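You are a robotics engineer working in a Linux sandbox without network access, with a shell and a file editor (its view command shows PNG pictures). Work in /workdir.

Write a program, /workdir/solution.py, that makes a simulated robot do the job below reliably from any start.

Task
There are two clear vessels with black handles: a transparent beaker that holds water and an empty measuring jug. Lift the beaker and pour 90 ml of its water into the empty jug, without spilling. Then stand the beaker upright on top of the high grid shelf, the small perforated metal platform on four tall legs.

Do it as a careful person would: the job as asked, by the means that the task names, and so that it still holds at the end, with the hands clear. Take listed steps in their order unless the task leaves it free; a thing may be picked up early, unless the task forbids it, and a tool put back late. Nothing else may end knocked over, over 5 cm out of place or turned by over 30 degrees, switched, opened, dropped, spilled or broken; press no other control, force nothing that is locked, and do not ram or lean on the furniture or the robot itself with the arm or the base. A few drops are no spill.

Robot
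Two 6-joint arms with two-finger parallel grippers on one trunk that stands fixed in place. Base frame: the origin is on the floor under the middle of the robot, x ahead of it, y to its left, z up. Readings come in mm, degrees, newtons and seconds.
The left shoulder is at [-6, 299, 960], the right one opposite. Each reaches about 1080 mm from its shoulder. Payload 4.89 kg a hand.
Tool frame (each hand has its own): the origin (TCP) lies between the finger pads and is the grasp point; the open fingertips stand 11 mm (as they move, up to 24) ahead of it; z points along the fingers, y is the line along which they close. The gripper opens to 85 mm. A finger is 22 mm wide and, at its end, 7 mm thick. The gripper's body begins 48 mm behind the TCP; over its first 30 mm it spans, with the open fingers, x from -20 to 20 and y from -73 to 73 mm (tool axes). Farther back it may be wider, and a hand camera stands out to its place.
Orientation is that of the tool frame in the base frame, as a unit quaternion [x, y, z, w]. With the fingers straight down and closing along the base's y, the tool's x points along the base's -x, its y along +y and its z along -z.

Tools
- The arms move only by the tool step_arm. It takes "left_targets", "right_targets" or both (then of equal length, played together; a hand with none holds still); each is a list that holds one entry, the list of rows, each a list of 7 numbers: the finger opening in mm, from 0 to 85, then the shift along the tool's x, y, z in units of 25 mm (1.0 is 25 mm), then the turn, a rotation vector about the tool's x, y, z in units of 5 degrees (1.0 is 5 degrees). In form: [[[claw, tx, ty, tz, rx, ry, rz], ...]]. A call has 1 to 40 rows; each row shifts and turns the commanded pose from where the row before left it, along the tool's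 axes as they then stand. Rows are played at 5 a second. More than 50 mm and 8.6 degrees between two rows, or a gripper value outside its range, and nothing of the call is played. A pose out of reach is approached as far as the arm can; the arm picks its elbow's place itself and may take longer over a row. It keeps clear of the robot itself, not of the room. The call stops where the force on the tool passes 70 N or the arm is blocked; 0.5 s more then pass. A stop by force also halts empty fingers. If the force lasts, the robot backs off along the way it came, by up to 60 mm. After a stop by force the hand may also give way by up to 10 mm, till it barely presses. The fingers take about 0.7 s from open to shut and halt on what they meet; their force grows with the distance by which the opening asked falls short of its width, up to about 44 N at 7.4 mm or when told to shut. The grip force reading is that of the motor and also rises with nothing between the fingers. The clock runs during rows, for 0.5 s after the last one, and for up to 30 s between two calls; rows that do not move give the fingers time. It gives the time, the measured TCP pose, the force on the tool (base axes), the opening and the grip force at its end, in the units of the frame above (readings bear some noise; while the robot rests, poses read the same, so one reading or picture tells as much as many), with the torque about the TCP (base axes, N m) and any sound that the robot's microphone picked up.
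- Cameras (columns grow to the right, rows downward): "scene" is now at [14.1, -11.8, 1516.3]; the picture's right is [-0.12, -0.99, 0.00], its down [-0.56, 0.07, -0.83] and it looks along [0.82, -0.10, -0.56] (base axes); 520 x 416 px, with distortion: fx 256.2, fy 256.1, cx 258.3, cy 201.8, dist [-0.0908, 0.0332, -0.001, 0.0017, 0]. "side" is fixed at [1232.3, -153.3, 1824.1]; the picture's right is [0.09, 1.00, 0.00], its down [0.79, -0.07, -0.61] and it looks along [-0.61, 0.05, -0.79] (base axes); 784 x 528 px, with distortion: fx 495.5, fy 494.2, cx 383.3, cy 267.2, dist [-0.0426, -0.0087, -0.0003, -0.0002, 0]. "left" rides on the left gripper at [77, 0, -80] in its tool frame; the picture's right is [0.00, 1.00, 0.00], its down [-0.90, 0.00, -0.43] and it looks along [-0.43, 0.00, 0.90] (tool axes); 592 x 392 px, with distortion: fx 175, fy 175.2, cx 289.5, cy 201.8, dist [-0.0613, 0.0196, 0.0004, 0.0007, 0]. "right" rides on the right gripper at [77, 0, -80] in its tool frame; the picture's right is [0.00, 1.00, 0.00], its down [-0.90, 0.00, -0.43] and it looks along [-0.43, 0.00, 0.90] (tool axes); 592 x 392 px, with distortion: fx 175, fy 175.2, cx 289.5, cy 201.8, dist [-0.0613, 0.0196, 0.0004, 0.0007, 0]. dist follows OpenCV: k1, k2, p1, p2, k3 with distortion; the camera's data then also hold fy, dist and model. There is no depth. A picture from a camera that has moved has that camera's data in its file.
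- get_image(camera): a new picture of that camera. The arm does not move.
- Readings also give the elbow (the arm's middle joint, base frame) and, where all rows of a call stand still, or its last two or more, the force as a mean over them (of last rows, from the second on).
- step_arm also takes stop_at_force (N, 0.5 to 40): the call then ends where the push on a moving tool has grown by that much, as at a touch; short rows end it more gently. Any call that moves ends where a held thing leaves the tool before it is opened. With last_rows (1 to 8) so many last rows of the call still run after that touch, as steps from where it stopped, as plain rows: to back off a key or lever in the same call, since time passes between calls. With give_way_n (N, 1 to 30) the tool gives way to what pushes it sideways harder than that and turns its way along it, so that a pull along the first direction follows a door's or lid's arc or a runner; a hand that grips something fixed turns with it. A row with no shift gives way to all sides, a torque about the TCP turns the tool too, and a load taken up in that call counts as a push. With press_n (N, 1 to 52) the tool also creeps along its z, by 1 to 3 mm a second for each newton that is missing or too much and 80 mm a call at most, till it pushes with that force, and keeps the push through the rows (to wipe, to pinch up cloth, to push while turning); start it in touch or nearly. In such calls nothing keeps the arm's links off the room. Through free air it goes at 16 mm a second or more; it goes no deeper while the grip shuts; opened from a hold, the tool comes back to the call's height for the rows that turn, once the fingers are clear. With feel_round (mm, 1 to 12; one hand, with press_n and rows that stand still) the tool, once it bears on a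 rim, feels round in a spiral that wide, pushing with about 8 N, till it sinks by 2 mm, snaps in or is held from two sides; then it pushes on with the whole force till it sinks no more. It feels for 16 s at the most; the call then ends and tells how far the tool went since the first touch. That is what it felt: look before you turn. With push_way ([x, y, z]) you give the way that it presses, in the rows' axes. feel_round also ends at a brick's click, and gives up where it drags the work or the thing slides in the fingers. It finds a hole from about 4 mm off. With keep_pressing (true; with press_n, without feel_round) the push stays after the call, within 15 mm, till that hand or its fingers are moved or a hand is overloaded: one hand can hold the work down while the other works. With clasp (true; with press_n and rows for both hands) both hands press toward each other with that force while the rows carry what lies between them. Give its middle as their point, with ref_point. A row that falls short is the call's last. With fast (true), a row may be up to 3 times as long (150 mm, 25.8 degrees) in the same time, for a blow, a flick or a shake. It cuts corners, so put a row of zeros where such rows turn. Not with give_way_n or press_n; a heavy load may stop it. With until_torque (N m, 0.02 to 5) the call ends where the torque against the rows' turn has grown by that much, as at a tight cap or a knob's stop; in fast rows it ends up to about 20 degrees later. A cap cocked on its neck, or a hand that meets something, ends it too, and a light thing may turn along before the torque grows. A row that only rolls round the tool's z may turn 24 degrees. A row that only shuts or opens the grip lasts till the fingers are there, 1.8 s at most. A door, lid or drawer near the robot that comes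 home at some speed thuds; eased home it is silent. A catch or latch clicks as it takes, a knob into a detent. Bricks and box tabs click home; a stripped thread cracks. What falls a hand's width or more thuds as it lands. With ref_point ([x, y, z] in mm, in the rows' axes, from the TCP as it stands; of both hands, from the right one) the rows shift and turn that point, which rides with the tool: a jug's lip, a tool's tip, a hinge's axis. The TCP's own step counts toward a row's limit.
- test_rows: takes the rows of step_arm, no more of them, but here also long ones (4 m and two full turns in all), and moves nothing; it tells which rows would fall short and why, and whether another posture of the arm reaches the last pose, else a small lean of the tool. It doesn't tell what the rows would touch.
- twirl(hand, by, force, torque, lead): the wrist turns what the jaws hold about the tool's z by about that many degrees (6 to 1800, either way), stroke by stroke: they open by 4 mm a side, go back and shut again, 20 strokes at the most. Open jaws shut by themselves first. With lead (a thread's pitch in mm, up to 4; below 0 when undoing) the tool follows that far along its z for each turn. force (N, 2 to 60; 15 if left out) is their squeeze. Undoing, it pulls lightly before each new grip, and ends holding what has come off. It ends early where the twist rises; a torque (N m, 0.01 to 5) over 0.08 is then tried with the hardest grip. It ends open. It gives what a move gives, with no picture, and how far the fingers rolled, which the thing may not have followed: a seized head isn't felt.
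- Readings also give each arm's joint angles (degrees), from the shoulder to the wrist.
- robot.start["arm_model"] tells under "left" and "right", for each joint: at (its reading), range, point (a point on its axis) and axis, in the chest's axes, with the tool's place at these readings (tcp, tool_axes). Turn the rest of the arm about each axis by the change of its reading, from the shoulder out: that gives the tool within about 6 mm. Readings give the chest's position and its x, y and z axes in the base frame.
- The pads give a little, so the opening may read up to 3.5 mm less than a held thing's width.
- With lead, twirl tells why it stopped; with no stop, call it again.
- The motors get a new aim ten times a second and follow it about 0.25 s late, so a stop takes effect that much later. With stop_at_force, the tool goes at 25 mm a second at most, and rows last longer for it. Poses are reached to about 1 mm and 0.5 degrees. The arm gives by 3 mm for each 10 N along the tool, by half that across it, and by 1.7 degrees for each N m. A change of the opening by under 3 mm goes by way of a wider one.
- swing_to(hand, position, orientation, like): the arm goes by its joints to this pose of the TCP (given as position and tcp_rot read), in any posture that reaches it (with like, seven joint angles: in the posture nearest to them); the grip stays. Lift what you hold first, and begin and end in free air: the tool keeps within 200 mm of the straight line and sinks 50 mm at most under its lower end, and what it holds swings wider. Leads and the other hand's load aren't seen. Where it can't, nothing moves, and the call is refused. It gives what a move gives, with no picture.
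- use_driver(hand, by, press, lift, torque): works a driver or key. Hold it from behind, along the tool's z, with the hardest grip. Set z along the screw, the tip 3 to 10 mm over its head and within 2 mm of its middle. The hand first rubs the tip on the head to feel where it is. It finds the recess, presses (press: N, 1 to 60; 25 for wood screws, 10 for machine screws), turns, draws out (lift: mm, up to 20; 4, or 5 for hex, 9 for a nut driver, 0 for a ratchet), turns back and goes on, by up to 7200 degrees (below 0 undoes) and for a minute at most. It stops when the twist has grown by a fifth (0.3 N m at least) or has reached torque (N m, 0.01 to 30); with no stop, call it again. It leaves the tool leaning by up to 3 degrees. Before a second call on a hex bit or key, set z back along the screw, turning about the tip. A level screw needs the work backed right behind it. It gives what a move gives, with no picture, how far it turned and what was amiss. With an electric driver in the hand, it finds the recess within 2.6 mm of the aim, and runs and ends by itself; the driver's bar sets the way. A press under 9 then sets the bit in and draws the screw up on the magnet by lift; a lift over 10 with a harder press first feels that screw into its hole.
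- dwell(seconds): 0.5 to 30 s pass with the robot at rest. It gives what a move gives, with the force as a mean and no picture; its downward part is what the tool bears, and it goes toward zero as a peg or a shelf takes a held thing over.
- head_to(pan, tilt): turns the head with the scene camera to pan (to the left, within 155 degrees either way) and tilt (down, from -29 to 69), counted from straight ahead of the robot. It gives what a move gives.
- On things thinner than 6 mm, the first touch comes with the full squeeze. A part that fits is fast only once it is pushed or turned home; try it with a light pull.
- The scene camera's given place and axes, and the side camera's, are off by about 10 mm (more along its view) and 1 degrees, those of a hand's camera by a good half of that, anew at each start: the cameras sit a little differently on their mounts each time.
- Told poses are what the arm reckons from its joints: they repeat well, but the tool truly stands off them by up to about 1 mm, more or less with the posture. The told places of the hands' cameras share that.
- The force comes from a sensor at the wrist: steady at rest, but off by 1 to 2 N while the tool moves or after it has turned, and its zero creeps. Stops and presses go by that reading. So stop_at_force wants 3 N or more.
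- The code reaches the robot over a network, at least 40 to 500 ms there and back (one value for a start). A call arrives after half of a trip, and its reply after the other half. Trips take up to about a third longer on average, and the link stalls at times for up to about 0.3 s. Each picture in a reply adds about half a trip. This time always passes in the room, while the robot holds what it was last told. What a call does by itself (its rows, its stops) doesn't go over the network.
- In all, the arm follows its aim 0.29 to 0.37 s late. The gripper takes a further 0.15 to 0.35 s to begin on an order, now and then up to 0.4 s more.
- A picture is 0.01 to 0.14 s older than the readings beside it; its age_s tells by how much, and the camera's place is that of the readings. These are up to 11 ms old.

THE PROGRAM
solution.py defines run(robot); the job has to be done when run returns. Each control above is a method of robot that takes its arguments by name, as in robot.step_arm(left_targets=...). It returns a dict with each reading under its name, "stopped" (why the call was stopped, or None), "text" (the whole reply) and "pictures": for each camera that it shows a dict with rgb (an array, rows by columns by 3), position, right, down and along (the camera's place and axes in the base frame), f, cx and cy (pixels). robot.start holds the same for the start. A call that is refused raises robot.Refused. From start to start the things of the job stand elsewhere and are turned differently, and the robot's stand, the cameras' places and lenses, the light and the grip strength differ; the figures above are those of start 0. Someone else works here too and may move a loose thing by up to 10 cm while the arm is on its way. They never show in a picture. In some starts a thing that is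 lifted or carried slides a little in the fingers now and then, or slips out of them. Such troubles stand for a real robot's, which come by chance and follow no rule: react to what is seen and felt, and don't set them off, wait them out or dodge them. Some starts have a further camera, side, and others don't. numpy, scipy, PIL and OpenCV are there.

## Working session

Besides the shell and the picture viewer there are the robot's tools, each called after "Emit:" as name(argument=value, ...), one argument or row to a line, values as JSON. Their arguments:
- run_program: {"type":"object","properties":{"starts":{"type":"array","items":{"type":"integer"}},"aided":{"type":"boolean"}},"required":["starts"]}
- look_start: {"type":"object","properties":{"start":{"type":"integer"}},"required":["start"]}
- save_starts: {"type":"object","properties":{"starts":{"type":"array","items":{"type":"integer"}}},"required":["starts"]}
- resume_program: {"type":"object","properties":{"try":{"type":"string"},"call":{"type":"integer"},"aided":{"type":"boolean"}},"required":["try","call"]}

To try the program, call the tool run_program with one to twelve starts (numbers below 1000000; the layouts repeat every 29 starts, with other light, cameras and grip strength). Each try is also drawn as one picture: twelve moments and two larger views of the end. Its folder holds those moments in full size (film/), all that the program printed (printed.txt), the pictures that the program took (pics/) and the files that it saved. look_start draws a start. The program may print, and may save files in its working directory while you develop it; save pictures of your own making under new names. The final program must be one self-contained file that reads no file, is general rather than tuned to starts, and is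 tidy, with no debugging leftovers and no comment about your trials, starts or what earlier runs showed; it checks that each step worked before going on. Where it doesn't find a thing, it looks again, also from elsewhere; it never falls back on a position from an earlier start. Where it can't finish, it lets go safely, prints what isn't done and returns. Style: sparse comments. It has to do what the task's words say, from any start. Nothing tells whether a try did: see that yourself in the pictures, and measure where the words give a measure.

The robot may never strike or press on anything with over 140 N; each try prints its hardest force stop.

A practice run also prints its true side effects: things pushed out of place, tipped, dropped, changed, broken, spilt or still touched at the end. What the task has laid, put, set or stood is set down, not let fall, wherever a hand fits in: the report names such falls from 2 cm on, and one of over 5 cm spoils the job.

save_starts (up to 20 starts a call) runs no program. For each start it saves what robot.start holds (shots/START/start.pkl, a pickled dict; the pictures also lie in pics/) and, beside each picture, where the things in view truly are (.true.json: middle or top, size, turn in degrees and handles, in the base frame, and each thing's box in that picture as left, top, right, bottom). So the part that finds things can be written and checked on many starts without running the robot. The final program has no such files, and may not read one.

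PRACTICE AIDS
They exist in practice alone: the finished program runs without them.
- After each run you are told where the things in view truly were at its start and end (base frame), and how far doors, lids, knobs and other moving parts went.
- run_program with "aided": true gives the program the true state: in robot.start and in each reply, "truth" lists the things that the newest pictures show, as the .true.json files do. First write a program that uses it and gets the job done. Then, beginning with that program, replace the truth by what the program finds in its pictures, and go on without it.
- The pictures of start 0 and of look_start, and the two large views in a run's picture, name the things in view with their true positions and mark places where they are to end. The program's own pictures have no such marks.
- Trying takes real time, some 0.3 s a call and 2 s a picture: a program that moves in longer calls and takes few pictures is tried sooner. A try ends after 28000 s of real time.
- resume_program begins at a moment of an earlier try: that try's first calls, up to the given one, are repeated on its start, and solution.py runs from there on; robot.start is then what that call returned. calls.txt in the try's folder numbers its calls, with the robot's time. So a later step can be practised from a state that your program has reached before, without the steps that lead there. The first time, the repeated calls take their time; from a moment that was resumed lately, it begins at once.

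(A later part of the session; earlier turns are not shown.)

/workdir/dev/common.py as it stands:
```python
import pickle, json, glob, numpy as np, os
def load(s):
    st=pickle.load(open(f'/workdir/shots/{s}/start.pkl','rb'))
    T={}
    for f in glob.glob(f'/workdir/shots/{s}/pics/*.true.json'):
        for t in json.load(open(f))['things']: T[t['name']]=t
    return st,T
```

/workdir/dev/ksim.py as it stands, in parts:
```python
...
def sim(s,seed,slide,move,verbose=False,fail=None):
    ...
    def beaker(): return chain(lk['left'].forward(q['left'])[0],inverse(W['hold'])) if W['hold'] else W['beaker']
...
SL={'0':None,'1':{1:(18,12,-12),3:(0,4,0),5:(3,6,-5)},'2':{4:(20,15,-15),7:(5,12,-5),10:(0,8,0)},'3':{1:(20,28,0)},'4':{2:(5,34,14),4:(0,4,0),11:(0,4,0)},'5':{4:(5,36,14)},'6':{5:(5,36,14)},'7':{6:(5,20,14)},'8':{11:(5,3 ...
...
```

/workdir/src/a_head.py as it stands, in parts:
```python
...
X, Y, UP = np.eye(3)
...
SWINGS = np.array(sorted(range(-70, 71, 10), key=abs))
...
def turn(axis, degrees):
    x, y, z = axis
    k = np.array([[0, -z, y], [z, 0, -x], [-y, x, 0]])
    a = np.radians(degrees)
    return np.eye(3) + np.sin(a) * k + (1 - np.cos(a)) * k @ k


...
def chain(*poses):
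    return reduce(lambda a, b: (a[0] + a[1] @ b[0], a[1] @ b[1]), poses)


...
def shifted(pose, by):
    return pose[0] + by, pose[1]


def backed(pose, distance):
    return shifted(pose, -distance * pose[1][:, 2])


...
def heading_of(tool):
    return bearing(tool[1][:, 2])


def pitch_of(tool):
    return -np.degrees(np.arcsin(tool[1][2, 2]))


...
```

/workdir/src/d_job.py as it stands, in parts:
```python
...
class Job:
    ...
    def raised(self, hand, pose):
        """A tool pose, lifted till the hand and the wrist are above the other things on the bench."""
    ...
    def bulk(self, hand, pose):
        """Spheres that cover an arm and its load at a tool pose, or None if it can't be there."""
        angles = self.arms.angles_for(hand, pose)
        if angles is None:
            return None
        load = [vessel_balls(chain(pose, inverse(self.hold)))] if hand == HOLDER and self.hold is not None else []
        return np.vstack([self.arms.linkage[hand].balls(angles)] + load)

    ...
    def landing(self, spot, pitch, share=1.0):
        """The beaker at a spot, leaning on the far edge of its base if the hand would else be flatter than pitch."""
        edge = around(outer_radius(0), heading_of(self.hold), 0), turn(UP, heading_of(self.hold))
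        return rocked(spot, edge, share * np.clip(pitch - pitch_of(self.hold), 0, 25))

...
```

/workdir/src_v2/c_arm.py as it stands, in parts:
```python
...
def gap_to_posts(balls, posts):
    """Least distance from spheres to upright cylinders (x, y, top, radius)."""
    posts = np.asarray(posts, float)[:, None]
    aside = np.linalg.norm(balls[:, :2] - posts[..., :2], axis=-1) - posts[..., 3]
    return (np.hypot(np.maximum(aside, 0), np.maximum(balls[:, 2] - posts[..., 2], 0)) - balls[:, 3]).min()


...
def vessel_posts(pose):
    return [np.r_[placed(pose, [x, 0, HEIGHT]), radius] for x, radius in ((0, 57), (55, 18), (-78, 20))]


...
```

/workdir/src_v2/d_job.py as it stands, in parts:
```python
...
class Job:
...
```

```bash
cd /workdir && cat src/b_vision.py
```

```text
# ---------------------------------------------------------------- pictures

class View:
    """One picture of a hand's camera."""

    def __init__(self, picture, hand, tool, width):
        self.rgb = np.ascontiguousarray(picture["rgb"], np.uint8)
        self.hand, self.tool, self.width = hand, tool, width
        axes = Rotation.from_matrix(np.column_stack([picture["right"], picture["down"], picture["along"]]))
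        self.told = self.pose = np.array(picture["position"], float), axes.as_matrix()
        self.focal = np.float32([picture["f"], picture.get("fy", picture["f"])])
        self.centre = np.float32([picture["cx"], picture["cy"]])
        self.distortion = np.float32(picture.get("dist", np.zeros(5)))

    def remount(self, mount):
        self.pose = chain(self.told, (mount[:3], rotation(mount[3:])))

    def bend(self, x, y):
        k1, k2, p1, p2, k3 = self.distortion
        r = np.minimum(x * x + y * y, 5)
        gain = 1 + r * (k1 + r * (k2 + r * k3)) + 2 * p1 * y + 2 * p2 * x
        return np.stack([x * gain + p2 * r, y * gain + p1 * r], -1)

    def project(self, points):
        local = np.float32((points - self.pose[0]) @ self.pose[1])
        depth = np.maximum(local[..., 2], 1e-3)
        return self.bend(local[..., 0] / depth, local[..., 1] / depth) * self.focal + self.centre

    def rays(self, pixels):
        """Directions in the camera's own axes."""
        bent = (pixels - self.centre) / self.focal
        flat = bent.copy()
        for _ in range(25):
            flat += 0.7 * (bent - self.bend(*flat.T))
        return unit(np.c_[flat, np.ones(len(flat))])

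    def shows(self, points):
        """Whether points are in the picture and not behind the gripper."""
        pixels = self.project(points)
        inside = ((pixels > 4) & (pixels < np.array(self.rgb.shape[1::-1]) - 5)).all(-1)
        eye, rays = placed(inverse(self.tool), self.pose[0]), (points - self.pose[0]) @ self.tool[1]
        crossing = eye + rays * (eye[0] - 11) / np.maximum(-rays[..., :1], 1e-3)
        aside = np.abs(crossing[..., 1]) - self.width / 2
        behind = 25 - 13 * (self.width / 85) ** 2 - crossing[..., 2]
        bulk = np.where(behind > 40, 15 + 0.55 * behind, 13)
        return inside & ~((behind > 0) & (aside > -self.width / 8) & (aside < bulk) | (crossing[..., 2] < -47))

    @cached_property
    def features(self):
        grey = cv2.cvtColor(self.rgb, cv2.COLOR_RGB2GRAY)
        sift = cv2.SIFT_create(2500, contrastThreshold=0.02, enable_precise_upscale=True)
        keys, descriptors = sift.detectAndCompute(grey, None)
        return np.array([key.pt for key in keys]), np.sqrt(descriptors / descriptors.sum(1, keepdims=True))

    @cached_property
    def evidence(self):
        """Maps from 0 to 1: black things, slim black things, thin dark lines, red print, grey against wood."""
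        rgb = cv2.GaussianBlur(np.float32(self.rgb), (0, 0), 0.5)
        red, green, blue = np.log(rgb + 25).transpose(2, 0, 1)
        dark = np.clip(1 - rgb.max(2) / (0.75 * np.percentile(rgb.max(2), 70)), 0, 1)
        small, large = (cv2.getStructuringElement(cv2.MORPH_ELLIPSE, (size, size)) for size in (7, 21))
        redder = cv2.morphologyEx(red - green, cv2.MORPH_TOPHAT, small)
        return {"dark": dark,
                "slim": cv2.morphologyEx(dark, cv2.MORPH_TOPHAT, large),
                "line": np.tanh(cv2.morphologyEx(red + green, cv2.MORPH_BLACKHAT, small) / 0.5),
                "red": np.tanh(redder / (0.03 + 2.5 * cv2.GaussianBlur(redder, (0, 0), 5))),
                "grey": np.clip((blue - red - np.percentile(blue - red, 30)) / 0.4, 0, 1)}

    @lru_cache(maxsize=40)
    def blurred(self, kind, blur):
        return cv2.GaussianBlur(np.float32(self.evidence[kind]), (0, 0), blur)

    def read(self, kind, blur, points):
        return self.sample(self.blurred(kind, blur), points)

    def sample(self, image, points):
        return cv2.remap(image, self.project(points), None, cv2.INTER_LINEAR, borderMode=cv2.BORDER_REPLICATE)


def matched_rays(a, b):
    (pixels_a, marks_a), (pixels_b, marks_b) = a.features, b.features
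    likeness = marks_a @ marks_b.T
    i, j = np.arange(len(marks_a)), likeness.argmax(1)
    second, best = np.partition(likeness, -2, axis=1)[:, -2:].T
    good = ((likeness.argmax(0)[j] == i) & (1 - best < 0.6 * (1 - second))
            & (np.linalg.norm(pixels_a - pixels_b[j], axis=1) > 3))
    return a.rays(pixels_a[good]), b.rays(pixels_b[j[good]])


class Cameras:
    """Takes pictures, and finds how each camera really sits on its hand from what they have in common."""

    def __init__(self, arms):
        self.arms = arms
        self.mounts = np.zeros((2, 6))
        self.views, self.pairs = [], []

    def look(self, hand):
        picture = self.arms.robot.get_image(camera=hand)["pictures"][hand]
        view = View(picture, hand, self.arms.pose(hand), self.arms.width(hand))
        view.remount(self.mounts[HANDS.index(hand)])
        return view

    def misses(self, mounts):
        """By how many pixels matched rays miss each other."""
        for view in self.views:
            view.remount(mounts[HANDS.index(view.hand)])
        misses = []
        for a, b, rays_a, rays_b in self.pairs:
            rays_a, rays_b, base = rays_a @ a.pose[1].T, rays_b @ b.pose[1].T, unit(b.pose[0] - a.pose[0])
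            normal_a, normal_b = np.cross(base, rays_a), np.cross(base, rays_b)
            misses.append(a.focal[0] * (normal_a * rays_b).sum(1) / np.sqrt((normal_a ** 2 + normal_b ** 2).sum(1)))
        return np.concatenate(misses)

    def calibrate(self, new_views):
        for view in new_views:
            self.pairs += [(view, old, *matched_rays(view, old)) for old in self.views
                           if view.pose[1][:, 2] @ old.pose[1][:, 2] > 0.4 and 20 < apart(view.pose, old.pose)[0] < 500]
            self.views.append(view)
        stiffness = np.tile([0.03, 0.03, 0.02, 0.3, 0.3, 0.3], 2) ** 2
        for scale in (4, 3, 2, 1, 0.7, 0.5, 0.5, 0.5):
            misses = self.misses(self.mounts)
            jac = np.array([self.misses(self.mounts + 1e-3 * e) - misses for e in np.eye(12).reshape(12, 2, 6)]) / 1e-3
            weighted = jac / (1 + (misses / scale) ** 2) ** 2
            pull = weighted @ misses + stiffness * self.mounts.ravel()
            self.mounts -= np.linalg.solve(weighted @ jac.T + np.diag(stiffness), pull).reshape(2, 6)
        self.misses(self.mounts)

    def table_height(self):
        heights = []
        for a, b, rays_a, rays_b in self.pairs:
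            rays_a, rays_b, base = rays_a @ a.pose[1].T, rays_b @ b.pose[1].T, b.pose[0] - a.pose[0]
            normal = np.cross(rays_a, rays_b)
            reach = (np.cross(base, rays_b) * normal).sum(1) / (normal ** 2).sum(1)
            good = (np.abs(unit(normal) @ base) < 1.5) & (reach > 150) & (reach < 700)
            heights += list((a.pose[0][2] + reach * rays_a[:, 2])[good])
        return np.percentile([height for height in heights if height > 600], 25)


# ---------------------------------------------------------------- fitting shapes to pictures
# An outline is a list of strokes (map, is it an edge, points, outward normals, weights) in the thing's own frame.

def stroke(kind, corners, eye, weight=1.0, edge=False):
    points, along = (corners[1:] + corners[:-1]) / 2, np.diff(corners, axis=0)
    across = np.cross(along, unit(eye - points))
    return kind, edge, points, unit(across), weight * np.linalg.norm(across, axis=1)


def on_wall(degrees, z):
    ends = np.transpose(np.broadcast_arrays(degrees, z))
    degrees, z = np.linspace(*ends, 2 + int(np.linalg.norm(ends[1] - ends[0]) / 6)).T
    return around(outer_radius(z), degrees, z)


def rim_outline(eye, gap=0):
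    from_above = np.clip(4 * unit(eye - RIM_Z * UP)[2] - 0.6, 0, 1)
    return [stroke("line", around(RIM_RADIUS, np.linspace(gap, 360 - gap, 31), RIM_Z), eye, from_above)]


def handle_outline(eye):
    facing = bearing(eye - HANDLE_X * X)
    heights = np.linspace(HANDLE_LOW, HANDLE_HIGH, 13)
    low = facing + np.linspace(-90, 90 if eye[2] > HANDLE_LOW else -270, 6)
    high = facing + np.linspace(90, 270 if eye[2] > HANDLE_HIGH else -90, 6)
    parts = (low[:-1], HANDLE_LOW), (facing + 90, heights), (high[1:-1], HANDLE_HIGH), (facing - 90, heights[::-1])
    return [stroke("dark", HANDLE_X * X + np.vstack([around(HANDLE_RADIUS, *part) for part in parts]), eye, edge=True)]


def vessel_outline(eye):
    scales = [stroke("red", on_wall(*mark), eye, 2.0) for mark in PRINT]
    scales = "red", False, *(np.concatenate(part) for part in list(zip(*scales))[2:])
    return handle_outline(eye) + [scales] + rim_outline(eye, 30)


def shelf_outline(eye):
    corners = around(SHELF_HALF * np.sqrt(2), 45 + 90 * np.arange(5), 0)
    border = np.vstack([*np.linspace(corners[:-1], corners[1:], 12, endpoint=False, axis=1), corners[0]])
    return [stroke("grey", border, eye, float(unit(eye)[2] > 0.2), edge=True)]


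class Probes:
    """Where to read the maps of some views, in a thing's own frame, to test poses near a given one."""

    def __init__(self, views, pose, outline, blur=0.7):
        self.blur, self.tests = blur, []
        for view in views:
            eye = placed(inverse(pose), view.pose[0])
            for kind, edge, points, normals, weights in outline(eye):
                pixel = np.linalg.norm(points - eye, axis=1) / view.focal[0]
                step = normals * pixel[:, None] * (1.2 * blur + 0.6)
                used = view.shows(placed(pose, points)) & (weights > 0)
                offsets, signs = ((-1, 1), (1, -1)) if edge else ((0, -1.8, 1.8), (1, -0.5, -0.5))
                if used.any():
                    self.tests.append((view, kind, np.vstack([(points + k * step)[used] for k in offsets]),
                                       np.outer(signs, (weights / np.maximum(pixel, 1.0))[used]).ravel()))

    def merit(self, positions, axes, only=None):
        return sum((view.read(kind, self.blur, points @ np.swapaxes(axes, -1, -2) + positions[:, None]) @ weights
                    for view, kind, points, weights in self.tests if only in (None, kind)), np.zeros(len(positions)))


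def support(views, pose, outline, kind=None):
    """How well the views bear out a pose, in one map or in all: about 0 where the thing is not."""
    probes = Probes(views, pose, outline)
    most = sum(weights[weights > 0].sum() for _, tested, _, weights in probes.tests if kind in (None, tested))
    return probes.merit(pose[0][None], pose[1], kind)[0] / (most + 30)


def fit(views, pose, outline, spread, frame=HOME, blurs=(2.5, 1.3, 0.7), size=50, seed=0):
    """The pose that the views bear out best, by differential evolution from blurred to sharp.

    spread bounds three shifts and three turns of a frame that is fixed to the thing.
    """
    random = np.random.default_rng(seed)
    spread, pivot = np.asarray(spread, float), chain(pose, frame)

    def poses(genes):
        axes = pivot[1] @ rotation(genes[:, 3:] * spread[3:]) @ frame[1].T
        return placed(pivot, genes[:, :3] * spread[:3]) - axes @ frame[0], axes

    best, crowd = pose, np.vstack([np.zeros(6), random.uniform(-1, 1, (size, 6))])
    for blur in blurs:
        probes = Probes(views, best, outline, blur)
        crowd[1::2] = np.clip(crowd[1::2] + random.normal(0, blur, crowd[1::2].shape) / (spread + 1), -1, 1)
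        merit = probes.merit(*poses(crowd))
        for _ in range(16):
            leaders = crowd[random.choice(np.argsort(-merit)[:size // 6], len(crowd))]
            steps = leaders - crowd + random.permutation(crowd) - random.permutation(crowd)
            trials = np.clip(crowd + random.uniform(0.4, 0.9, (len(crowd), 1)) * steps, -1, 1)
            rated = probes.merit(*poses(trials))
            crowd[rated > merit] = trials[rated > merit]
            merit = np.maximum(merit, rated)
        best = tuple(part[merit.argmax()] for part in poses(crowd))
    return best


# ---------------------------------------------------------------- finding things

def likely_places(views, kind, middle, reach, shape_filter, count):
    """The points of a box at which a map, averaged over the views, looks most like a shape."""
    cells = middle + np.stack(np.meshgrid(*(np.arange(-r, r, step) for r, step in zip(reach, (7, 7, 12)))), -1)
    flat = cells.reshape(len(cells), -1, 3)
    total, seen = np.zeros((2, *flat.shape[:2]))
    for view in views:
        shown = view.shows(flat)
        total += shown * view.read(kind, 1.3, flat)
        seen += shown
    score = shape_filter((total / (seen + 2)).reshape(cells.shape[:3]))
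    peaks = score == ndimage.maximum_filter(score, (7, 7, 5))
    return cells[peaks][np.argsort(-score[peaks])[:count]]


def find_vessels(views, middle, reach, least_rim):
    """Upright vessels, the clearest first: a slim black handle with a rim beside it."""
    def rod(volume):
        return ndimage.uniform_filter(volume, (1, 1, 7)) - ndimage.uniform_filter(volume, (7, 7, 7))

    found = []
    yaws, rises = (grid.ravel() for grid in np.meshgrid(np.arange(0, 360, 2), np.arange(-12, 13, 3)))
    for place in likely_places(views, "slim", middle, reach, rod, 6):
        foot, _ = fit(views, (place - HANDLE, np.eye(3)), handle_outline, (25, 25, 25, 0, 0, 0), size=24)
        foot = foot + HANDLE_X * X
        feet = foot + around(-HANDLE_X, yaws, rises)
        rims = Probes(views, (foot, np.eye(3)), rim_outline, 1.3).merit(feet, np.eye(3))
        for _ in range(3):
            best = rims.argmax()
            rims[np.abs(wrap(yaws - yaws[best])) < 12] = -np.inf
            pose = fit(views, (feet[best], turn(UP, yaws[best])), vessel_outline, (8, 8, 8, 0, 0, 8), size=24)
            handle, rim = (support(views, pose, vessel_outline, kind) for kind in ("dark", "line"))
            if handle < 0.18:
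                break
            if rim > least_rim:
                found.append((handle * rim, pose))
    poses = []
    for _, pose in sorted(found, key=lambda item: -item[0]):
        if all(np.linalg.norm(placed(pose, HANDLE) - placed(other, HANDLE)) > 50 for other in poses):
            poses.append(pose)
    return poses


def find_shelf(views, middle, reach):
    """The middle of the top of a small metal square, or None."""
    def plate(volume):
        return ndimage.uniform_filter(volume, (19, 19, 1)) - ndimage.uniform_filter(volume, (29, 29, 1))

    poses = [fit(views, (place, turn(UP, yaw)), shelf_outline, (30, 30, 30, 0, 0, 25), blurs=(5, 2.5, 0.7))
             for place in likely_places(views, "grey", middle, reach, plate, 3) for yaw in (0, 45)]
    poses = [pose for pose in poses if support(views, pose, shelf_outline) > 0.27]
    return max(poses, key=lambda pose: Probes(views, pose, shelf_outline).merit(pose[0][None], pose[1])[0], default=None)


def find_held(view, expected):
    """The pose of the beaker in the fingers, or None. It may have slid down, sagged and rolled between the pads."""
    def clearness(pose):
        return support([view], pose, vessel_outline)

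    def near(pose, spread, blurs, size, seed=0):
        return fit([view], pose, vessel_outline, spread, grip, blurs, size, seed)

    grip = HANDLE, turn(UP, bearing(expected[1].T @ view.tool[1][:, 2]))
    lower = shifted(expected, -12 * expected[1][:, 2])
    sagged = [rocked(lower, grip, sag) for sag in (0, 3, 6, 10, 16, 24, 32, 39, 46)]
    slid = max((near(pose, (16, 2, 22, 3, 15, 32), (6, 4, 2.5, 1.3, 0.7), 110, seed)
                for seed, pose in enumerate(sagged)), key=clearness)
    best = near(expected, [1] * 6, (0.7, 0.7), 30)
    for pose in (expected, slid):
        pose = max(pose, near(pose, (3, 1.5, 3, 2, 5, 3), (1.3, 0.7, 0.7), 80), key=clearness)
        if clearness(pose) > 1.07 * clearness(best):
            best = pose
    return best if support([view], best, vessel_outline, "red") > 0.11 else None


def waterline(view, pose):
    """For each of LEVELS, how clearly the near and the far edge of a water surface show in an upright vessel."""
    facing = bearing(placed(inverse(pose), view.pose[0]))
    heights = LEVELS[:, None] + MENISCUS
    light = np.log(np.float32(view.rgb[..., 0]) + 10)
    edges = []
    for arc, sign in ((np.arange(-50, 51, 2), -1), (np.arange(120, 241, 2), 1)):
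        points = placed(pose, around(inner_radius(heights), facing + arc, heights))
        slope = ndimage.gaussian_filter1d(view.sample(light, points), 4, axis=0, order=1) / (LEVELS[1] - LEVELS[0])
        edges.append((np.tanh(sign * slope / 0.06) * view.shows(points)).mean(1))
    return np.mean(edges, axis=0)


def wetness(views, pose):
    """How much a standing vessel looks as if it held water, and about how much it would be."""
    line = np.mean([waterline(view, pose) for view in views], axis=0)
    inside = placed(pose, around(25, np.arange(0, 360, 30), np.array([[8], [16]])))
    grey = np.concatenate([view.read("grey", 0.7, inside)[view.shows(inside)] for view in views])
    return line.max() + 0.3 * grey.mean(), volume_at(LEVELS[line.argmax()])
```

```bash
cd /workdir && cat dev/ksim.py dev/kall.sh dev/tail.py dev/ed.py dev/p.sh dev/h.sh mk.sh; ls; ls runs* | head -100
```

```text
# kinematic rehearsal of the planning with perfect sight
import common, traceback, L
from L import *
import io, contextlib
def sim(s,seed,slide,move,verbose=False,fail=None):
    rng=np.random.default_rng(seed); st,T=common.load(s); off=T[BEAKER]['centre'][1]+131
    W=dict(jug=true_pose(T[JUG]),beaker=true_pose(T[BEAKER]),shelf=(np.array([631,-352+off,1041.]),np.eye(3)),hold=None,water=150.,t=0,n=0)
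    lk={h:Linkage(st,h) for h in HANDS}; q={h:lk[h].home.copy() for h in HANDS}; wid=dict(left=85,right=85); M={}
    def note(k,v):
        if v<M.get(k,(1e9,))[0]: M[k]=(round(float(v)),[f.name for f in traceback.extract_stack() if 'd_job' in f.filename and f.name not in('follow','move','travel')][-1])
    def beaker(): return chain(lk['left'].forward(q['left'])[0],inverse(W['hold'])) if W['hold'] else W['beaker']
    def reading():
        r={'stopped':None,'t':W['t']}
        for h in HANDS:
            p=lk[h].forward(q[h])[0]; r[h+'_position']=p[0]; r[h+'_tcp_rot']=Rotation.from_matrix(p[1]).as_quat(); r[h+'_width']=wid[h]; r[h+'_joint angles']=np.insert(q[h],2,0)
        return r
    class R:
        start=st
        class Refused(Exception): pass
        def dwell(s,seconds): W['t']+=seconds; return reading()
        def step_arm(s,stop_at_force=None,**k):
            rows={h:k[h+'_targets'][0] for h in HANDS if h+'_targets' in k}; P={h:lk[h].forward(q[h])[0] for h in rows}; W['t']+=1
            for i in range(len(next(iter(rows.values())))):
                W['t']+=.2
                for h in rows:
                    r=np.array(rows[h][i]); assert np.linalg.norm(r[1:4])<2 and np.linalg.norm(r[4:])<1.72
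                    P[h]=chain(P[h],(r[1:4]*25,rotation(r[4:]*5))); a=lk[h].solve(P[h],q[h])
                    if a is not None: note('rate',-np.abs(a-q[h]).max()); q[h]=a
                    else: note('short',-apart(P[h],lk[h].forward(q[h])[0])[0])
                    note('fold',90-wrist_fold(q[h])); note('elbow',q[h][2])
                    if h=='left' and r[0]==0 and not W['hold']: W['hold']=chain(inverse(W['beaker']),P[h])
                    if h=='left' and r[0]>0 and W['hold']:
                        b=beaker(); k=around(42.3,heading_of(W['hold']),0),turn(UP,heading_of(W['hold'])); W['beaker']=rocked(b,k,-lean_of(b)); W['hold']=None; W['puts']=W.get('puts',0)+1
                    wid[h]=max(r[0],17.6)
                B={h:lk[h].balls(q[h]) for h in HANDS}
                note('shelf',gap_to_posts(np.vstack(list(B.values())),[np.r_[W['shelf'][0],100]]))
                if W['hold']:
                    B['left']=np.vstack([B['left'],vessel_balls(beaker())]); t=tilt_of(beaker())
                    if t>30 and volume_kept(t)<W['water']: W['water']=volume_kept(t); note('lip',970-placed(beaker(),LIP)[2])
                A=np.vstack(list(B.values()))
                note('arms',gap_to_balls(*B.values())); note('jug',gap_to_posts(A,vessel_posts(W['jug'])))
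                for lo,hi in (((645,540+off,900),(765,1400,1050)),((545,570+off,860),(800,800,990)),((520,850+off,900),(700,950+off,1090))):
                    note('conv',(np.linalg.norm(A[:,:3]-np.clip(A[:,:3],lo,hi),axis=1)-A[:,3]).min())
                if stop_at_force and W['hold'] and beaker()[0][2]-42.3*np.sin(np.radians(lean_of(beaker())))<(1041 if beaker()[0][2]>1000 else 891): return {**reading(),'stopped':'touch'}
            return reading()
    class V: pass
    def look(self,hand): v=V(); v.tool=self.arms.pose(hand); v.hand=hand; return v
    def fv(views,middle,reach,least):
        if move and views[0].hand=='right' and not W.get('moved'):
            W['moved']=1
            while True:
                p=W['jug'][0]+around(rng.uniform(50,100),rng.uniform(0,360),0)
                if p[0]>570 and p[1]-off<330: break
            W['jug']=p,W['jug'][1]@turn(UP,rng.uniform(-25,25))
        return sorted([W['jug'],W['beaker']],key=lambda p:np.linalg.norm(p[0]-middle)*(least>.05))
    def fh(view,e):
        W['n']+=1
        if slide and W['n'] in slide:
            G=HANDLE+20*UP,turn(UP,bearing(W['hold'][1][:,2])); d,p,y=slide[W['n']]
            W['hold']=chain(inverse(chain(chain(G,(-d*UP,turn(Y,p)@turn(UP,y))),inverse(G))),W['hold'])
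        return None if fail and W['n']>=fail else beaker()
    Cameras.look=look; Cameras.calibrate=lambda s,v:None; Cameras.table_height=lambda s:868.
    L.find_vessels=fv; L.find_held=fh; L.find_shelf=lambda *a:W['shelf']; L.fit=lambda v,p,*a,**k:p; L.support=lambda *a:.3
    L.wetness=lambda v,p:(.8,150) if p is W['beaker'] else (.1,0); L.waterline=lambda v,p:.7*np.exp(-(volume_at(LEVELS)-150+W['water'])**2/50)*(W['water']<140)
    o=io.StringIO()
    with contextlib.redirect_stdout(o): run(R())
    print(s,W['jug'][0][:2].round(),f"{W['t']:.0f}s puts {W.get('puts')}",' '.join(f'{k} {v[0]}'+(f'({v[1][:7]})' if k not in('lip',) else '') for k,v in sorted(M.items())),'|',o.getvalue().replace('\n',' ').replace('The jug holds about',''),flush=True)
SL={'0':None,'1':{1:(18,12,-12),3:(0,4,0),5:(3,6,-5)},'2':{4:(20,15,-15),7:(5,12,-5),10:(0,8,0)},'3':{1:(20,28,0)},'4':{2:(5,34,14),4:(0,4,0),11:(0,4,0)},'5':{4:(5,36,14)},'6':{5:(5,36,14)},'7':{6:(5,20,14)},'8':{11:(5,36,14)},'9':{10:(20,25,-18)},'A':{2:(3,43,26)},'B':{3:(4,31,6)}}
if __name__=='__main__':
    for s in eval(sys.argv[1]): sim(s%29,s,SL[sys.argv[2]],int(sys.argv[3]),fail=int(sys.argv[4]) if len(sys.argv)>4 else None)
# all slide kinds; prints only lines that look bad, plus minima
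cd /workdir/dev
(for k in 0 1 2 3 4; do python3 ksim.py "range($1+$k%3,$1+29,3)" $k $2 | sed "s/^/S$k /"; done) > k1.txt &
(for k in 5 6 7 8 9; do python3 ksim.py "range($1+$k%3,$1+29,3)" $k $2| sed "s/^/S$k /"; done) > k2.txt; wait
cat k1.txt k2.txt | python3 -c "
import sys,re
M={}
for l in sys.stdin:
    d={k:int(v) for k,v in re.findall(r'(arms|conv|jug|shelf|lip|fold|elbow) (-?\d+)',l)}
    for k in d: M.setdefault(l[:2],{})[k]=min(d[k],M.get(l[:2],{}).get(k,999))
    if 'Stop' in l or 'Not' in l or min(d.get(k,99) for k in('arms','conv','jug','shelf'))<10: print(l.strip())
for k in M: print(k,M[k])"


# ---- development logging
import pickle, sys, traceback, time
np.set_printoptions(precision=1, suppress=True, linewidth=200)
_run = run
def _f(x):
    if isinstance(x, tuple) and len(x) == 2 and getattr(x[1], 'shape', 0) == (3, 3):
        return f"<{x[0]} yaw {bearing(x[1][:, 0]):.1f} lean {lean_of(x):.1f}>"
    if isinstance(x, (tuple, list)): return '[' + ', '.join(map(_f, x)) + ']' if not (x and isinstance(x[0], View)) else f'{len(x)}v'
    if isinstance(x, (float, np.floating)): return f'{x:.2f}'
    if isinstance(x, np.ndarray) and x.size > 20: return f'peak {x.max():.2f} {volume_at(LEVELS[x.argmax()]):.1f}ml'
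    if isinstance(x, (View, Job, Cameras)) or callable(x): return ''
    return str(x)
def run(robot):
    log, T, S = [], {}, {}
    look = Cameras.look
    class Spy:
        Refused = robot.Refused
        def __getattr__(s, k): return getattr(robot, k)
        def get_image(s, camera):
            r = robot.get_image(camera=camera)
            for t in r.get('truth', []):
                o = T.get(t['name']); T[t['name']] = t; k = 'centre' if 'centre' in t else 'top'
                if o and t['name'] != 'measuring cup' and np.linalg.norm(np.subtract(o[k], t[k])) > 3 and ('beaker' not in t['name'] or S['job'].hold is None): print(f"#{len(log)} MOVED {t['name']} {o[k]} {o['yaw']} -> {t[k]} {t['yaw']}")
            r['truth'] = list(T.values()); job = S['job']
            st = {k: v for k, v in job.arms.reading.items() if k != 'pictures'}
            st['job'] = {k: v for k, v in job.__dict__.items() if k in ('shelf', 'jug', 'beaker', 'hold', 'poured')}
            st['mounts'] = job.cameras.mounts.copy()
            log.append((f'{len(log)}_' + sys._getframe(2).f_code.co_name, camera, r, st))
            return r
    def trace(owner, name, when=lambda: True):
        f = owner[name] if isinstance(owner, dict) else getattr(owner, name)
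        def g(*a, **k):
            if name == '__init__': S['job'] = a[0]
            r = f(*a, **k); job = S['job']
            if name in ('support', 'waterline') and sys._getframe(1).f_code.co_name not in ('approach', 'read_jug', 'set_up'): return r
            extra = ''
            p = r if name == 'find_held' else r[0] if name == 'look_closely' else None
            if p:
                for t in T.values():
                    if t['name'] in ('transparent beaker', 'cloudy measuring jug'):
                        e = placed(p, [-12, 0, 55]) - t['centre']
                        if np.linalg.norm(e) < 80: extra = f" ERR {e} yaw {t['yaw']} tilt {t['tilt']}"
            if name == 'look_closely' and p: extra += ' ' + _f([support([v], p, vessel_outline) for v in r[1]])
            if name == 'find_held' and p:
                h = chain(inverse(p), a[0].tool); z = h[1][:, 2]
                extra += f' red {support(a[:1], p, vessel_outline, "red"):.2f} tcp {turn(UP, -bearing(z)) @ (h[0] - HANDLE_X * X)} psi {bearing(z):.0f} pitch {-np.degrees(np.arcsin(z[2])):.1f} moved {_f(apart(p, job.held()))} w {job.arms.width(HOLDER)}'; a = ()
            if name == 'read_jug': extra = f' poured {job.poured:.1f} lip {placed(job.held(), LIP)[2] - 970:.0f}'
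            if name == 'calibrate': extra = str(job.cameras.mounts.ravel())
            if name in ('support', 'waterline'): a = (sys._getframe(1).f_code.co_name,)
            if name == 'follow':
                e = [apart(job.arms.pose(h), p[-1]) for h, p in a[1].items()]
                if not r and np.max(e) < 5: return r
                a = (e, job.arms.reading['left_wrist_force']); r = r and r[:60]
            print(f"{job.arms.reading['t']:.0f}s #{len(log)} {name}{_f(a)} -> {_f(r)}{extra}")
            return r
        owner.__setitem__(name, g) if isinstance(owner, dict) else setattr(owner, name, g)
    for n in ('__init__', 'look_closely', 'approach', 'set_up', 'read_jug', 'dose', 'let_go'): trace(Job, n)
    for n in ('find_vessels', 'find_shelf', 'find_held', 'wetness', 'support', 'waterline'): trace(globals(), n)
    trace(Cameras, 'calibrate'); trace(Arms, 'follow')
    try: _run(Spy())
    except Exception: print(traceback.format_exc())
    finally:
        pickle.dump(log, open('log.pkl', 'wb')); job = S['job']
        print('\t' * 2450); print(job.poured, job.pouring_done, job.standing_done)
def sub(f,a,b):
    f='/workdir/src/'+f if '/' not in f else f
    s=open(f).read(); assert s.count(a)==1,(f,a,s.count(a)); open(f,'w').write(s.replace(a,b))
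def span(f,a,b,new):
    f='/workdir/src/'+f if '/' not in f else f
    s=open(f).read(); assert s.count(a)==1,(a,s.count(a)); i=s.index(a); j=s.index(b,i) if b else len(s); open(f,'w').write(s[:i]+new+s[j:])
tr -d '\t' < /workdir/runs/$1/printed.txt | grep -v 'measuring cup' | grep -E "${2:-.}" | cut -c1-${3:-230}
for r in "$@"; do echo == $r; sh /workdir/dev/p.sh $r 'find_held| read_jug|waterline|dose|MOVED|set_up|Stop|follow|slip|Not' 300 | sed -E 's/find_held.*lean ([0-9.]+)>.*(tilt [0-9]+)/lean \1 \2/' | grep -vE 'moved \[[01]\.|poured 0.0|peak 0.[0-3]'; done
cd /workdir; cat src/a_head.py src/b_vision.py src/c_arm.py src/d_job.py $1 > solution.py; python3 -c "import solution"
dev
mk.sh
pics
runs
shots
solution.py
src
src_v1
src_v2
start0
003_start0
004_start2
004_start28
005_start10
006_start0
006_start1
006_start11
006_start13
006_start3
006_start5
007_start0
007_start13
007_start3
008_start27
008_start28
008_start3
008_start46
008_start53
008_start7
009_start10
009_start13
009_start15
009_start18
009_start2
009_start21
009_start24
009_start3
010_start13
010_start16
010_start2
010_start24
010_start3
010_start8
011_start15
011_start16
011_start19
011_start2
011_start4
011_start8
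012_start12
012_start14
012_start15
012_start4
012_start6
012_start9
```

```bash
cd /workdir/dev && cat L.py | head -60; cat > dbg.py <<'EOF'
import ksim, L
from L import *
orig=Job.former_spot
def fs(self):
    r=orig(self)
    pitch=pitch_of(self.grasp); out=[]
    for heading in heading_of(chain(self.beaker, self.grasp)) + SWINGS[:7]:
        spot = self.beaker[0], turn(UP, heading - heading_of(self.hold))
        tool = chain(self.landing(spot, pitch), self.hold)
        g=[]
        for st in (self.raised(HOLDER, shifted(tool, 60 * UP)), tool, backed(tool, 80)):
            b=self.bulk(HOLDER,st); g.append(None if b is None else round(gap_to_posts(b, vessel_posts(self.jug))))
        out.append((round(heading),g))
    print('hold pitch',round(pitch_of(self.hold)),'psi',round(heading_of(self.hold)),'tool',tool[0].round(),round(pitch_of(tool)),r is not None,out)
    return r
Job.former_spot=fs
for s in (0,1,2,3,4,5):
    for k in 'AB': ksim.sim(s,s,ksim.SL[k],0)
EOF
python3 dbg.py | cut -c1-330
```

```text
# dev loader: sources + logged runs
import pickle,glob,os,sys,time
for f in sorted(glob.glob('/workdir/src/*.py')): exec(compile(open(f).read(),f,'exec'))
np.set_printoptions(precision=2,suppress=True,linewidth=200)
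class Fake:
    def __init__(s): s.robot=s
    def get_image(s,camera): return s.r
    def pose(s,h): return np.array(s.st[h+'_position'],float),Rotation.from_quat(s.st[h+'_tcp_rot']).as_matrix()
    def width(s,h): return s.st[h+'_width']
def true_pose(t):
    R=turn(UP,t['yaw']); return np.array(t['centre'])+R@[12,0,-55],R
LEARN=('pre150','pre100','pre50','w0','w1','w2','w3','e0','e2','b130','b55')
def load(run):
    F=Fake(); C=Cameras(F); V=[]; C.mounts=np.load(f'/workdir/dev/cache/{run}.npy')
    for tag,cam,r,st in pickle.load(open(f'/workdir/runs/{run}/log.pkl','rb')):
        F.r,F.st=r,st; v=C.look(cam); v.tag=tag; v.st=st; v.truth={t['name']:t for t in r.get('truth',[])}; V.append(v)
    return V,C
def pick(V,tags,hand=None): return [v for t in tags.split(',') for v in V if v.tag==t and (hand is None or v.hand[0]==hand)]
def err(p,t): return np.r_[p[0]-t[0],rotation_vector(t[1].T@p[1])].round(1)
def draw(v,pose,outline,size=420,extra=(),pad=15):
    S=outline(placed(inverse(pose),v.pose[0])); P=np.vstack([s[2] for s in S]+([around(42,np.arange(0,360,30),0)] if outline is vessel_outline else []))
    uv=v.project(placed(pose,P)); c=(uv.min(0)+uv.max(0))/2; h=min(250,(uv.max(0)-uv.min(0)).max()/2+pad); k=size/(2*h)
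    M=np.float32([[-k,0,size/2+k*c[0]],[0,-k,size/2+k*c[1]]])
    im=cv2.warpAffine(np.ascontiguousarray(v.rgb[...,::-1]),M,(size,size),flags=cv2.INTER_CUBIC)
    for col,P in [({'dark':(0,255,0),'line':(255,0,0),'red':(255,255,0),'grey':(0,0,255)}.get(s[0],(255,0,255)),s[2][s[4]>0]) for s in S]+[((255,0,255),e) for e in extra]:
        W=placed(pose,P)
        if len(W):
            for q in v.project(W)[v.shows(W)]: cv2.circle(im,tuple(int(x*16) for x in M@np.r_[q,1]),16,col,-1,cv2.LINE_AA,4)
    cv2.putText(im,v.hand[0]+' '+v.tag,(3,13),0,.45,(0,255,255),1)
    return im
def sheet(ims,cols,out='/workdir/dev/m.png'):
    ims=list(ims)
    while len(ims)%cols: ims.append(np.zeros_like(ims[0]))
    cv2.imwrite(out,np.vstack([np.hstack(ims[i:i+cols]) for i in range(0,len(ims),cols)]))
RUNS=['006_start%d'%s for s in (0,1,3,5,11,13)]
BEAKER,JUG,SHELF='transparent beaker','cloudy measuring jug','high grid shelf'
def sup(*a): return [round(float(support(*a,k)),2) for k in (None,'dark','line','red')]
def plot(x,curves,title='',w=300,h=170,lim=1):
    im=np.full((h,w,3),255,np.uint8); fx=lambda t:(t-x[0])/(x[-1]-x[0])*w
    for g in range(0,200,10): cv2.line(im,(int(fx(g)),0),(int(fx(g)),h),(200,200,200))
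    cv2.line(im,(0,h//2),(w,h//2),(200,200,200)); cv2.rectangle(im,(0,0),(w,h),(0,0,0))
    for c,col in zip(curves,[(255,0,0),(0,0,255),(200,200,0),(0,160,255),(0,0,0)]):
        cv2.polylines(im,[np.int32(np.c_[fx(x),h/2*(1-c/lim)]*16)],False,col,1,cv2.LINE_AA,4)
    cv2.putText(im,title,(3,12),0,.4,(0,0,0)); return im
def load2(run):
    F=Fake(); C=Cameras(F); V=[]
    for tag,cam,r,st in pickle.load(open(f'/workdir/runs/{run}/log.pkl','rb')):
        F.r,F.st=r,st; v=C.look(cam); v.tag=tag; v.st=st; v.job=st['job']; v.truth={t['name']:t for t in r.get('truth',[])}; V.append(v)
    if 'mounts' in st: C.mounts=st['mounts']
    else: C.calibrate([v for v in V if v.job['beaker'] is None])
    for v in V: v.remount(C.mounts[HANDS.index(v.hand)])
    return V,C
def cloud(C,tol=1.5):
    out=[]
    for a, b, rays_a, rays_b in C.pairs:
        rays_a, rays_b, base = rays_a @ a.pose[1].T, rays_b @ b.pose[1].T, b.pose[0] - a.pose[0]
        normal = np.cross(rays_a, rays_b)
        reach = (np.cross(base, rays_b) * normal).sum(1) / (normal ** 2).sum(1)
        good = (np.abs(unit(normal) @ base) < tol) & (reach > 150) & (reach < 700)&(np.linalg.norm(normal,axis=1)>0.15)
        out.append((a.pose[0]+reach[:,None]*rays_a)[good])
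0 [718. 203.] 261s puts 1 arms 24(tilt_to) conv 94(set_up) elbow 11(lift) fold 29(set_up) jug 24(tilt_to) lip -42 rate -14(look_fr) shelf 39(rock_up) | hold pitch -1 psi 37 tool [ 936. -136. 1001.] 24 False [(-50, [None, -1, 5]), (-60, [None, None, 18]), (-40, [121, -2, 18]), (-70, [None, None, 33]), (-30, [129, -1, 20]), (-80, 
0 [718. 203.] 202s puts 1 arms 36(tilt_to) conv 85(set_up) elbow 11(lift) fold 52(right_b) jug 24(tilt_to) lip -42 rate -14(look_fr) shelf 35(rock_up) | hold pitch 11 psi 57 tool [ 958. -123.  993.] 36 False [(-50, [None, None, 77]), (-60, [None, None, 83]), (-40, [None, None, 75]), (-70, [None, None, None]), (-30, [None, 40, 82
1 [655. 300.] 256s puts 2 arms 56(right_b) conv 85(set_up) elbow 30(survey) fold 47(set_up) jug 20(lower) lip -48 rate -13(survey) shelf 47(let_go) | hold pitch -1 psi 37 tool [ 936.  -36. 1001.] 24 True [(-50, [139, 20, 12]), (-60, [122, 23, 31]), (-40, [139, 18, 20]), (-70, [None, 15, 66]), (-30, [136, 6, 20]), (-80, [None, No
1 [655. 300.] 259s puts 2 arms 56(right_b) conv 85(set_up) elbow 26(set_dow) fold 47(set_up) jug 26(right_b) lip -48 rate -13(survey) shelf 47(let_go) | hold pitch 11 psi 57 tool [958. -23. 993.] 36 True [(-50, [None, 57, 87]), (-60, [None, 30, 105]), (-40, [153, 59, 82]), (-70, [None, None, 92]), (-30, [163, 54, 83]), (-80, [No
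2 [636. 292.] 257s puts 2 arms 55(right_b) conv 92(pour_do) elbow 29(look_fr) fold 42(look_fr) jug 24(tilt_to) lip -43 rate -13(survey) shelf 47(let_go) | hold pitch -1 psi 37 tool [ 936.  -36. 1001.] 24 True [(-50, [140, 26, 39]), (-60, [121, 28, 54]), (-40, [142, 22, 25]), (-70, [None, 16, 76]), (-30, [143, 23, 22]), (-80, [No
2 [636. 292.] 259s puts 2 arms 55(right_b) conv 92(pour_do) elbow 26(set_dow) fold 42(look_fr) jug 24(tilt_to) lip -43 rate -13(survey) shelf 47(let_go) | hold pitch 11 psi 57 tool [958. -23. 993.] 36 True [(-50, [None, 59, 106]), (-60, [None, None, 113]), (-40, [152, 62, 95]), (-70, [None, None, 91]), (-30, [164, 64, 88]), (-80
3 [750. 274.] 205s puts 1 arms 21(tilt_to) conv 104(look_fr) elbow 29(lift) fold 48(set_up) jug 24(tilt_to) lip -43 rate -14(look_fr) shelf 39(rock_up) | hold pitch -1 psi 37 tool [ 936.  -86. 1001.] 24 False [(-50, [129, -3, 25]), (-60, [None, -2, 28]), (-40, [133, -5, 22]), (-70, [None, None, 35]), (-30, [135, 6, 25]), (-80, [
3 [750. 274.] 203s puts 1 arms 39(tilt_to) conv 99(set_up) elbow 29(lift) fold 49(set_up) jug 24(tilt_to) lip -42 rate -14(look_fr) shelf 35(rock_up) | hold pitch 11 psi 57 tool [958. -73. 993.] 36 False [(-50, [None, 39, 88]), (-60, [None, None, 95]), (-40, [None, 46, 84]), (-70, [None, None, None]), (-30, [157, 47, 84]), (-80,
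4 [716. 280.] 204s puts 1 arms 22(tilt_to) conv 120(set_up) elbow 30(survey) fold 44(set_up) jug 22(right_b) lip -42 rate -14(look_fr) shelf 39(rock_up) | hold pitch -1 psi 37 tool [ 936.  -36. 1001.] 24 False [(-50, [135, -4, 15]), (-60, [126, 5, 16]), (-40, [131, -8, 22]), (-70, [None, 9, 35]), (-30, [131, -9, 21]), (-80, [Non
4 [716. 280.] 258s puts 2 arms 54(right_b) conv 95(pour_do) elbow 26(set_dow) fold 51(set_up) jug 24(tilt_to) lip -42 rate -13(survey) shelf 47(let_go) | hold pitch 11 psi 57 tool [958. -23. 993.] 36 True [(-50, [None, 49, 85]), (-60, [None, None, 93]), (-40, [155, 45, 85]), (-70, [None, None, 96]), (-30, [162, 41, 82]), (-80, [
5 [696. 177.] 203s puts 1 arms 46(tilt_to) conv 94(set_up) elbow 11(lift) fold 45(set_up) jug 24(tilt_to) lip -42 rate -14(look_fr) shelf 39(rock_up) | hold pitch -1 psi 37 tool [ 936. -136. 1001.] 24 False [(-50, [None, -1, 9]), (-60, [None, None, 14]), (-40, [119, -2, 20]), (-70, [None, None, 37]), (-30, [128, -1, 20]), (-80, 
5 [696. 177.] 201s puts 1 arms 23(tilt_to) conv 88(set_up) elbow 11(lift) fold 51(set_up) jug 24(tilt_to) lip -42 rate -14(look_fr) shelf 35(rock_up) | hold pitch 11 psi 57 tool [ 958. -123.  993.] 36 False [(-50, [None, None, 80]), (-60, [None, None, 84]), (-40, [None, None, 81]), (-70, [None, None, None]), (-30, [None, 39, 81]
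```

```bash
cd /workdir/dev && sed -i 's/+ SWINGS\[:7\]/+ np.arange(10,81,10)/' dbg.py && sed -i 's/for s in (0,1,2,3,4,5)/for s in (0,3,4,5,7,10,13,27)/' dbg.py && python3 dbg.py | sed -E 's/puts ([0-9]).*\| hold/puts \1/' | cut -c1-330
```

```text
0 [718. 203.] 261s puts 1 pitch -1 psi 37 tool [ 894. -158. 1001.] 24 False [(-40, [121, -2, 18]), (-30, [129, -1, 20]), (-20, [130, 3, 22]), (-10, [134, 23, 37]), (0, [137, 51, 76]), (10, [None, 76, 123]), (20, [None, None, 162]), (30, [None, None, None])] hold pitch -1 psi 37 tool [ 894. -158. 1001.] 24 False [(-40, [121, -2, 
0 [718. 203.] 202s puts 1 pitch 11 psi 57 tool [ 898. -132.  993.] 36 False [(-40, [None, None, 75]), (-30, [None, 40, 82]), (-20, [None, 42, 81]), (-10, [None, 47, 86]), (0, [None, 59, 102]), (10, [None, 74, 131]), (20, [None, None, 161]), (30, [None, None, None])]  92 ml. 
3 [750. 274.] 205s puts 1 pitch -1 psi 37 tool [ 894. -108. 1001.] 24 False [(-40, [133, -5, 22]), (-30, [135, 6, 25]), (-20, [145, 33, 49]), (-10, [163, 70, 90]), (0, [190, 111, 138]), (10, [214, 152, 187]), (20, [None, 180, 235]), (30, [None, None, 259])] hold pitch -1 psi 37 tool [ 894. -108. 1001.] 24 False [(-40, [133, -5, 
3 [750. 274.] 203s puts 1 pitch 11 psi 57 tool [898. -82. 993.] 36 False [(-40, [None, 46, 84]), (-30, [157, 47, 84]), (-20, [169, 57, 90]), (-10, [181, 76, 111]), (0, [196, 103, 142]), (10, [210, 134, 178]), (20, [None, 167, 218]), (30, [None, 183, 249])]  92 ml. 
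4 [716. 280.] 204s puts 1 pitch -1 psi 37 tool [ 894.  -58. 1001.] 24 False [(-40, [131, -8, 22]), (-30, [131, -9, 21]), (-20, [133, 0, 24]), (-10, [143, 29, 49]), (0, [162, 67, 91]), (10, [188, 107, 139]), (20, [203, 142, 187]), (30, [None, 160, 221])] hold pitch -1 psi 37 tool [ 894.  -58. 1001.] 24 False [(-40, [131, -8, 22])
4 [716. 280.] 258s puts 2 pitch 11 psi 57 tool [898. -32. 993.] 36 True [(-40, [155, 45, 85]), (-30, [162, 41, 82]), (-20, [164, 42, 83]), (-10, [169, 51, 89]), (0, [179, 71, 110]), (10, [196, 98, 141]), (20, [206, 129, 178]), (30, [206, 156, 218])] hold pitch 11 psi 57 tool [898. -32. 993.] 36 True [(-40, [155, 45, 85]), (-30, 
5 [696. 177.] 203s puts 1 pitch -1 psi 37 tool [ 894. -158. 1001.] 24 False [(-40, [119, -2, 20]), (-30, [128, -1, 20]), (-20, [130, 10, 22]), (-10, [130, 23, 39]), (0, [126, 44, 78]), (10, [None, 63, 124]), (20, [None, None, 146]), (30, [None, None, None])] hold pitch -1 psi 37 tool [ 894. -158. 1001.] 24 False [(-40, [119, -2,
5 [696. 177.] 201s puts 1 pitch 11 psi 57 tool [ 898. -132.  993.] 36 False [(-40, [None, None, 81]), (-30, [None, 39, 81]), (-20, [None, 43, 82]), (-10, [None, 49, 89]), (0, [None, 57, 108]), (10, [None, 66, 134]), (20, [None, None, 150]), (30, [None, None, None])]  92 ml. 
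7 [703. 327.] 257s puts 2 pitch -1 psi 37 tool [ 894.  -58. 1001.] 24 True [(-40, [138, 11, 23]), (-30, [139, 18, 23]), (-20, [148, 40, 41]), (-10, [165, 74, 80]), (0, [191, 113, 129]), (10, [217, 151, 180]), (20, [227, 178, 230]), (30, [None, 193, 250])] hold pitch -1 psi 37 tool [ 894.  -58. 1001.] 24 True [(-40, [138, 11, 23]
7 [703. 327.] 260s puts 2 pitch 11 psi 57 tool [898. -32. 993.] 36 True [(-40, [156, 57, 86]), (-30, [167, 61, 85]), (-20, [175, 68, 90]), (-10, [186, 84, 108]), (0, [201, 109, 137]), (10, [217, 139, 174]), (20, [226, 167, 215]), (30, [219, 188, 247])] hold pitch 11 psi 57 tool [898. -32. 993.] 36 True [(-40, [156, 57, 86]), (-3
10 [624. 241.] 256s puts 2 pitch -1 psi 37 tool [ 894. -108. 1001.] 24 True [(-40, [136, 21, 25]), (-30, [139, 24, 24]), (-20, [143, 31, 30]), (-10, [148, 46, 55]), (0, [153, 65, 97]), (10, [148, 84, 135]), (20, [None, 95, 158]), (30, [None, None, 150])] hold pitch -1 psi 37 tool [ 894. -108. 1001.] 24 True [(-40, [136, 21, 25])
10 [624. 241.] 204s puts 1 pitch 11 psi 57 tool [898. -82. 993.] 36 False [(-40, [None, 54, 95]), (-30, [138, 58, 90]), (-20, [152, 62, 93]), (-10, [158, 69, 102]), (0, [158, 80, 123]), (10, [150, 92, 147]), (20, [None, 103, 166]), (30, [None, 94, 161])]  92 ml. 
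13 [788. 219.] 202s puts 1 pitch -1 psi 37 tool [ 894. -108. 1001.] 24 False [(-40, [130, -11, 23]), (-30, [129, -12, 29]), (-20, [131, -7, 44]), (-10, [139, 17, 73]), (0, [156, 53, 105]), (10, [179, 92, 143]), (20, [None, 130, 185]), (30, [None, None, 225])] hold pitch -1 psi 37 tool [ 894. -108. 1001.] 24 False [(-40, [130, -1
13 [788. 219.] 200s puts 1 pitch 11 psi 57 tool [898. -82. 993.] 36 False [(-40, [None, 36, 84]), (-30, [156, 34, 82]), (-20, [160, 35, 86]), (-10, [164, 40, 98]), (0, [173, 57, 116]), (10, [189, 83, 143]), (20, [None, 113, 176]), (30, [None, 145, 212])]  92 ml. 
27 [724. 278.] 205s puts 1 pitch -1 psi 37 tool [ 894. -108. 1001.] 24 False [(-40, [134, 5, 22]), (-30, [138, 14, 23]), (-20, [147, 39, 44]), (-10, [166, 74, 85]), (0, [190, 114, 133]), (10, [205, 148, 184]), (20, [None, 170, 229]), (30, [None, None, 238])] hold pitch -1 psi 37 tool [ 894. -108. 1001.] 24 False [(-40, [134, 5, 
27 [724. 278.] 203s puts 1 pitch 11 psi 57 tool [898. -82. 993.] 36 False [(-40, [None, 48, 84]), (-30, [153, 56, 84]), (-20, [166, 64, 90]), (-10, [178, 82, 109]), (0, [191, 108, 140]), (10, [200, 137, 177]), (20, [None, 159, 217]), (30, [None, 172, 234])]  92 ml. 
```

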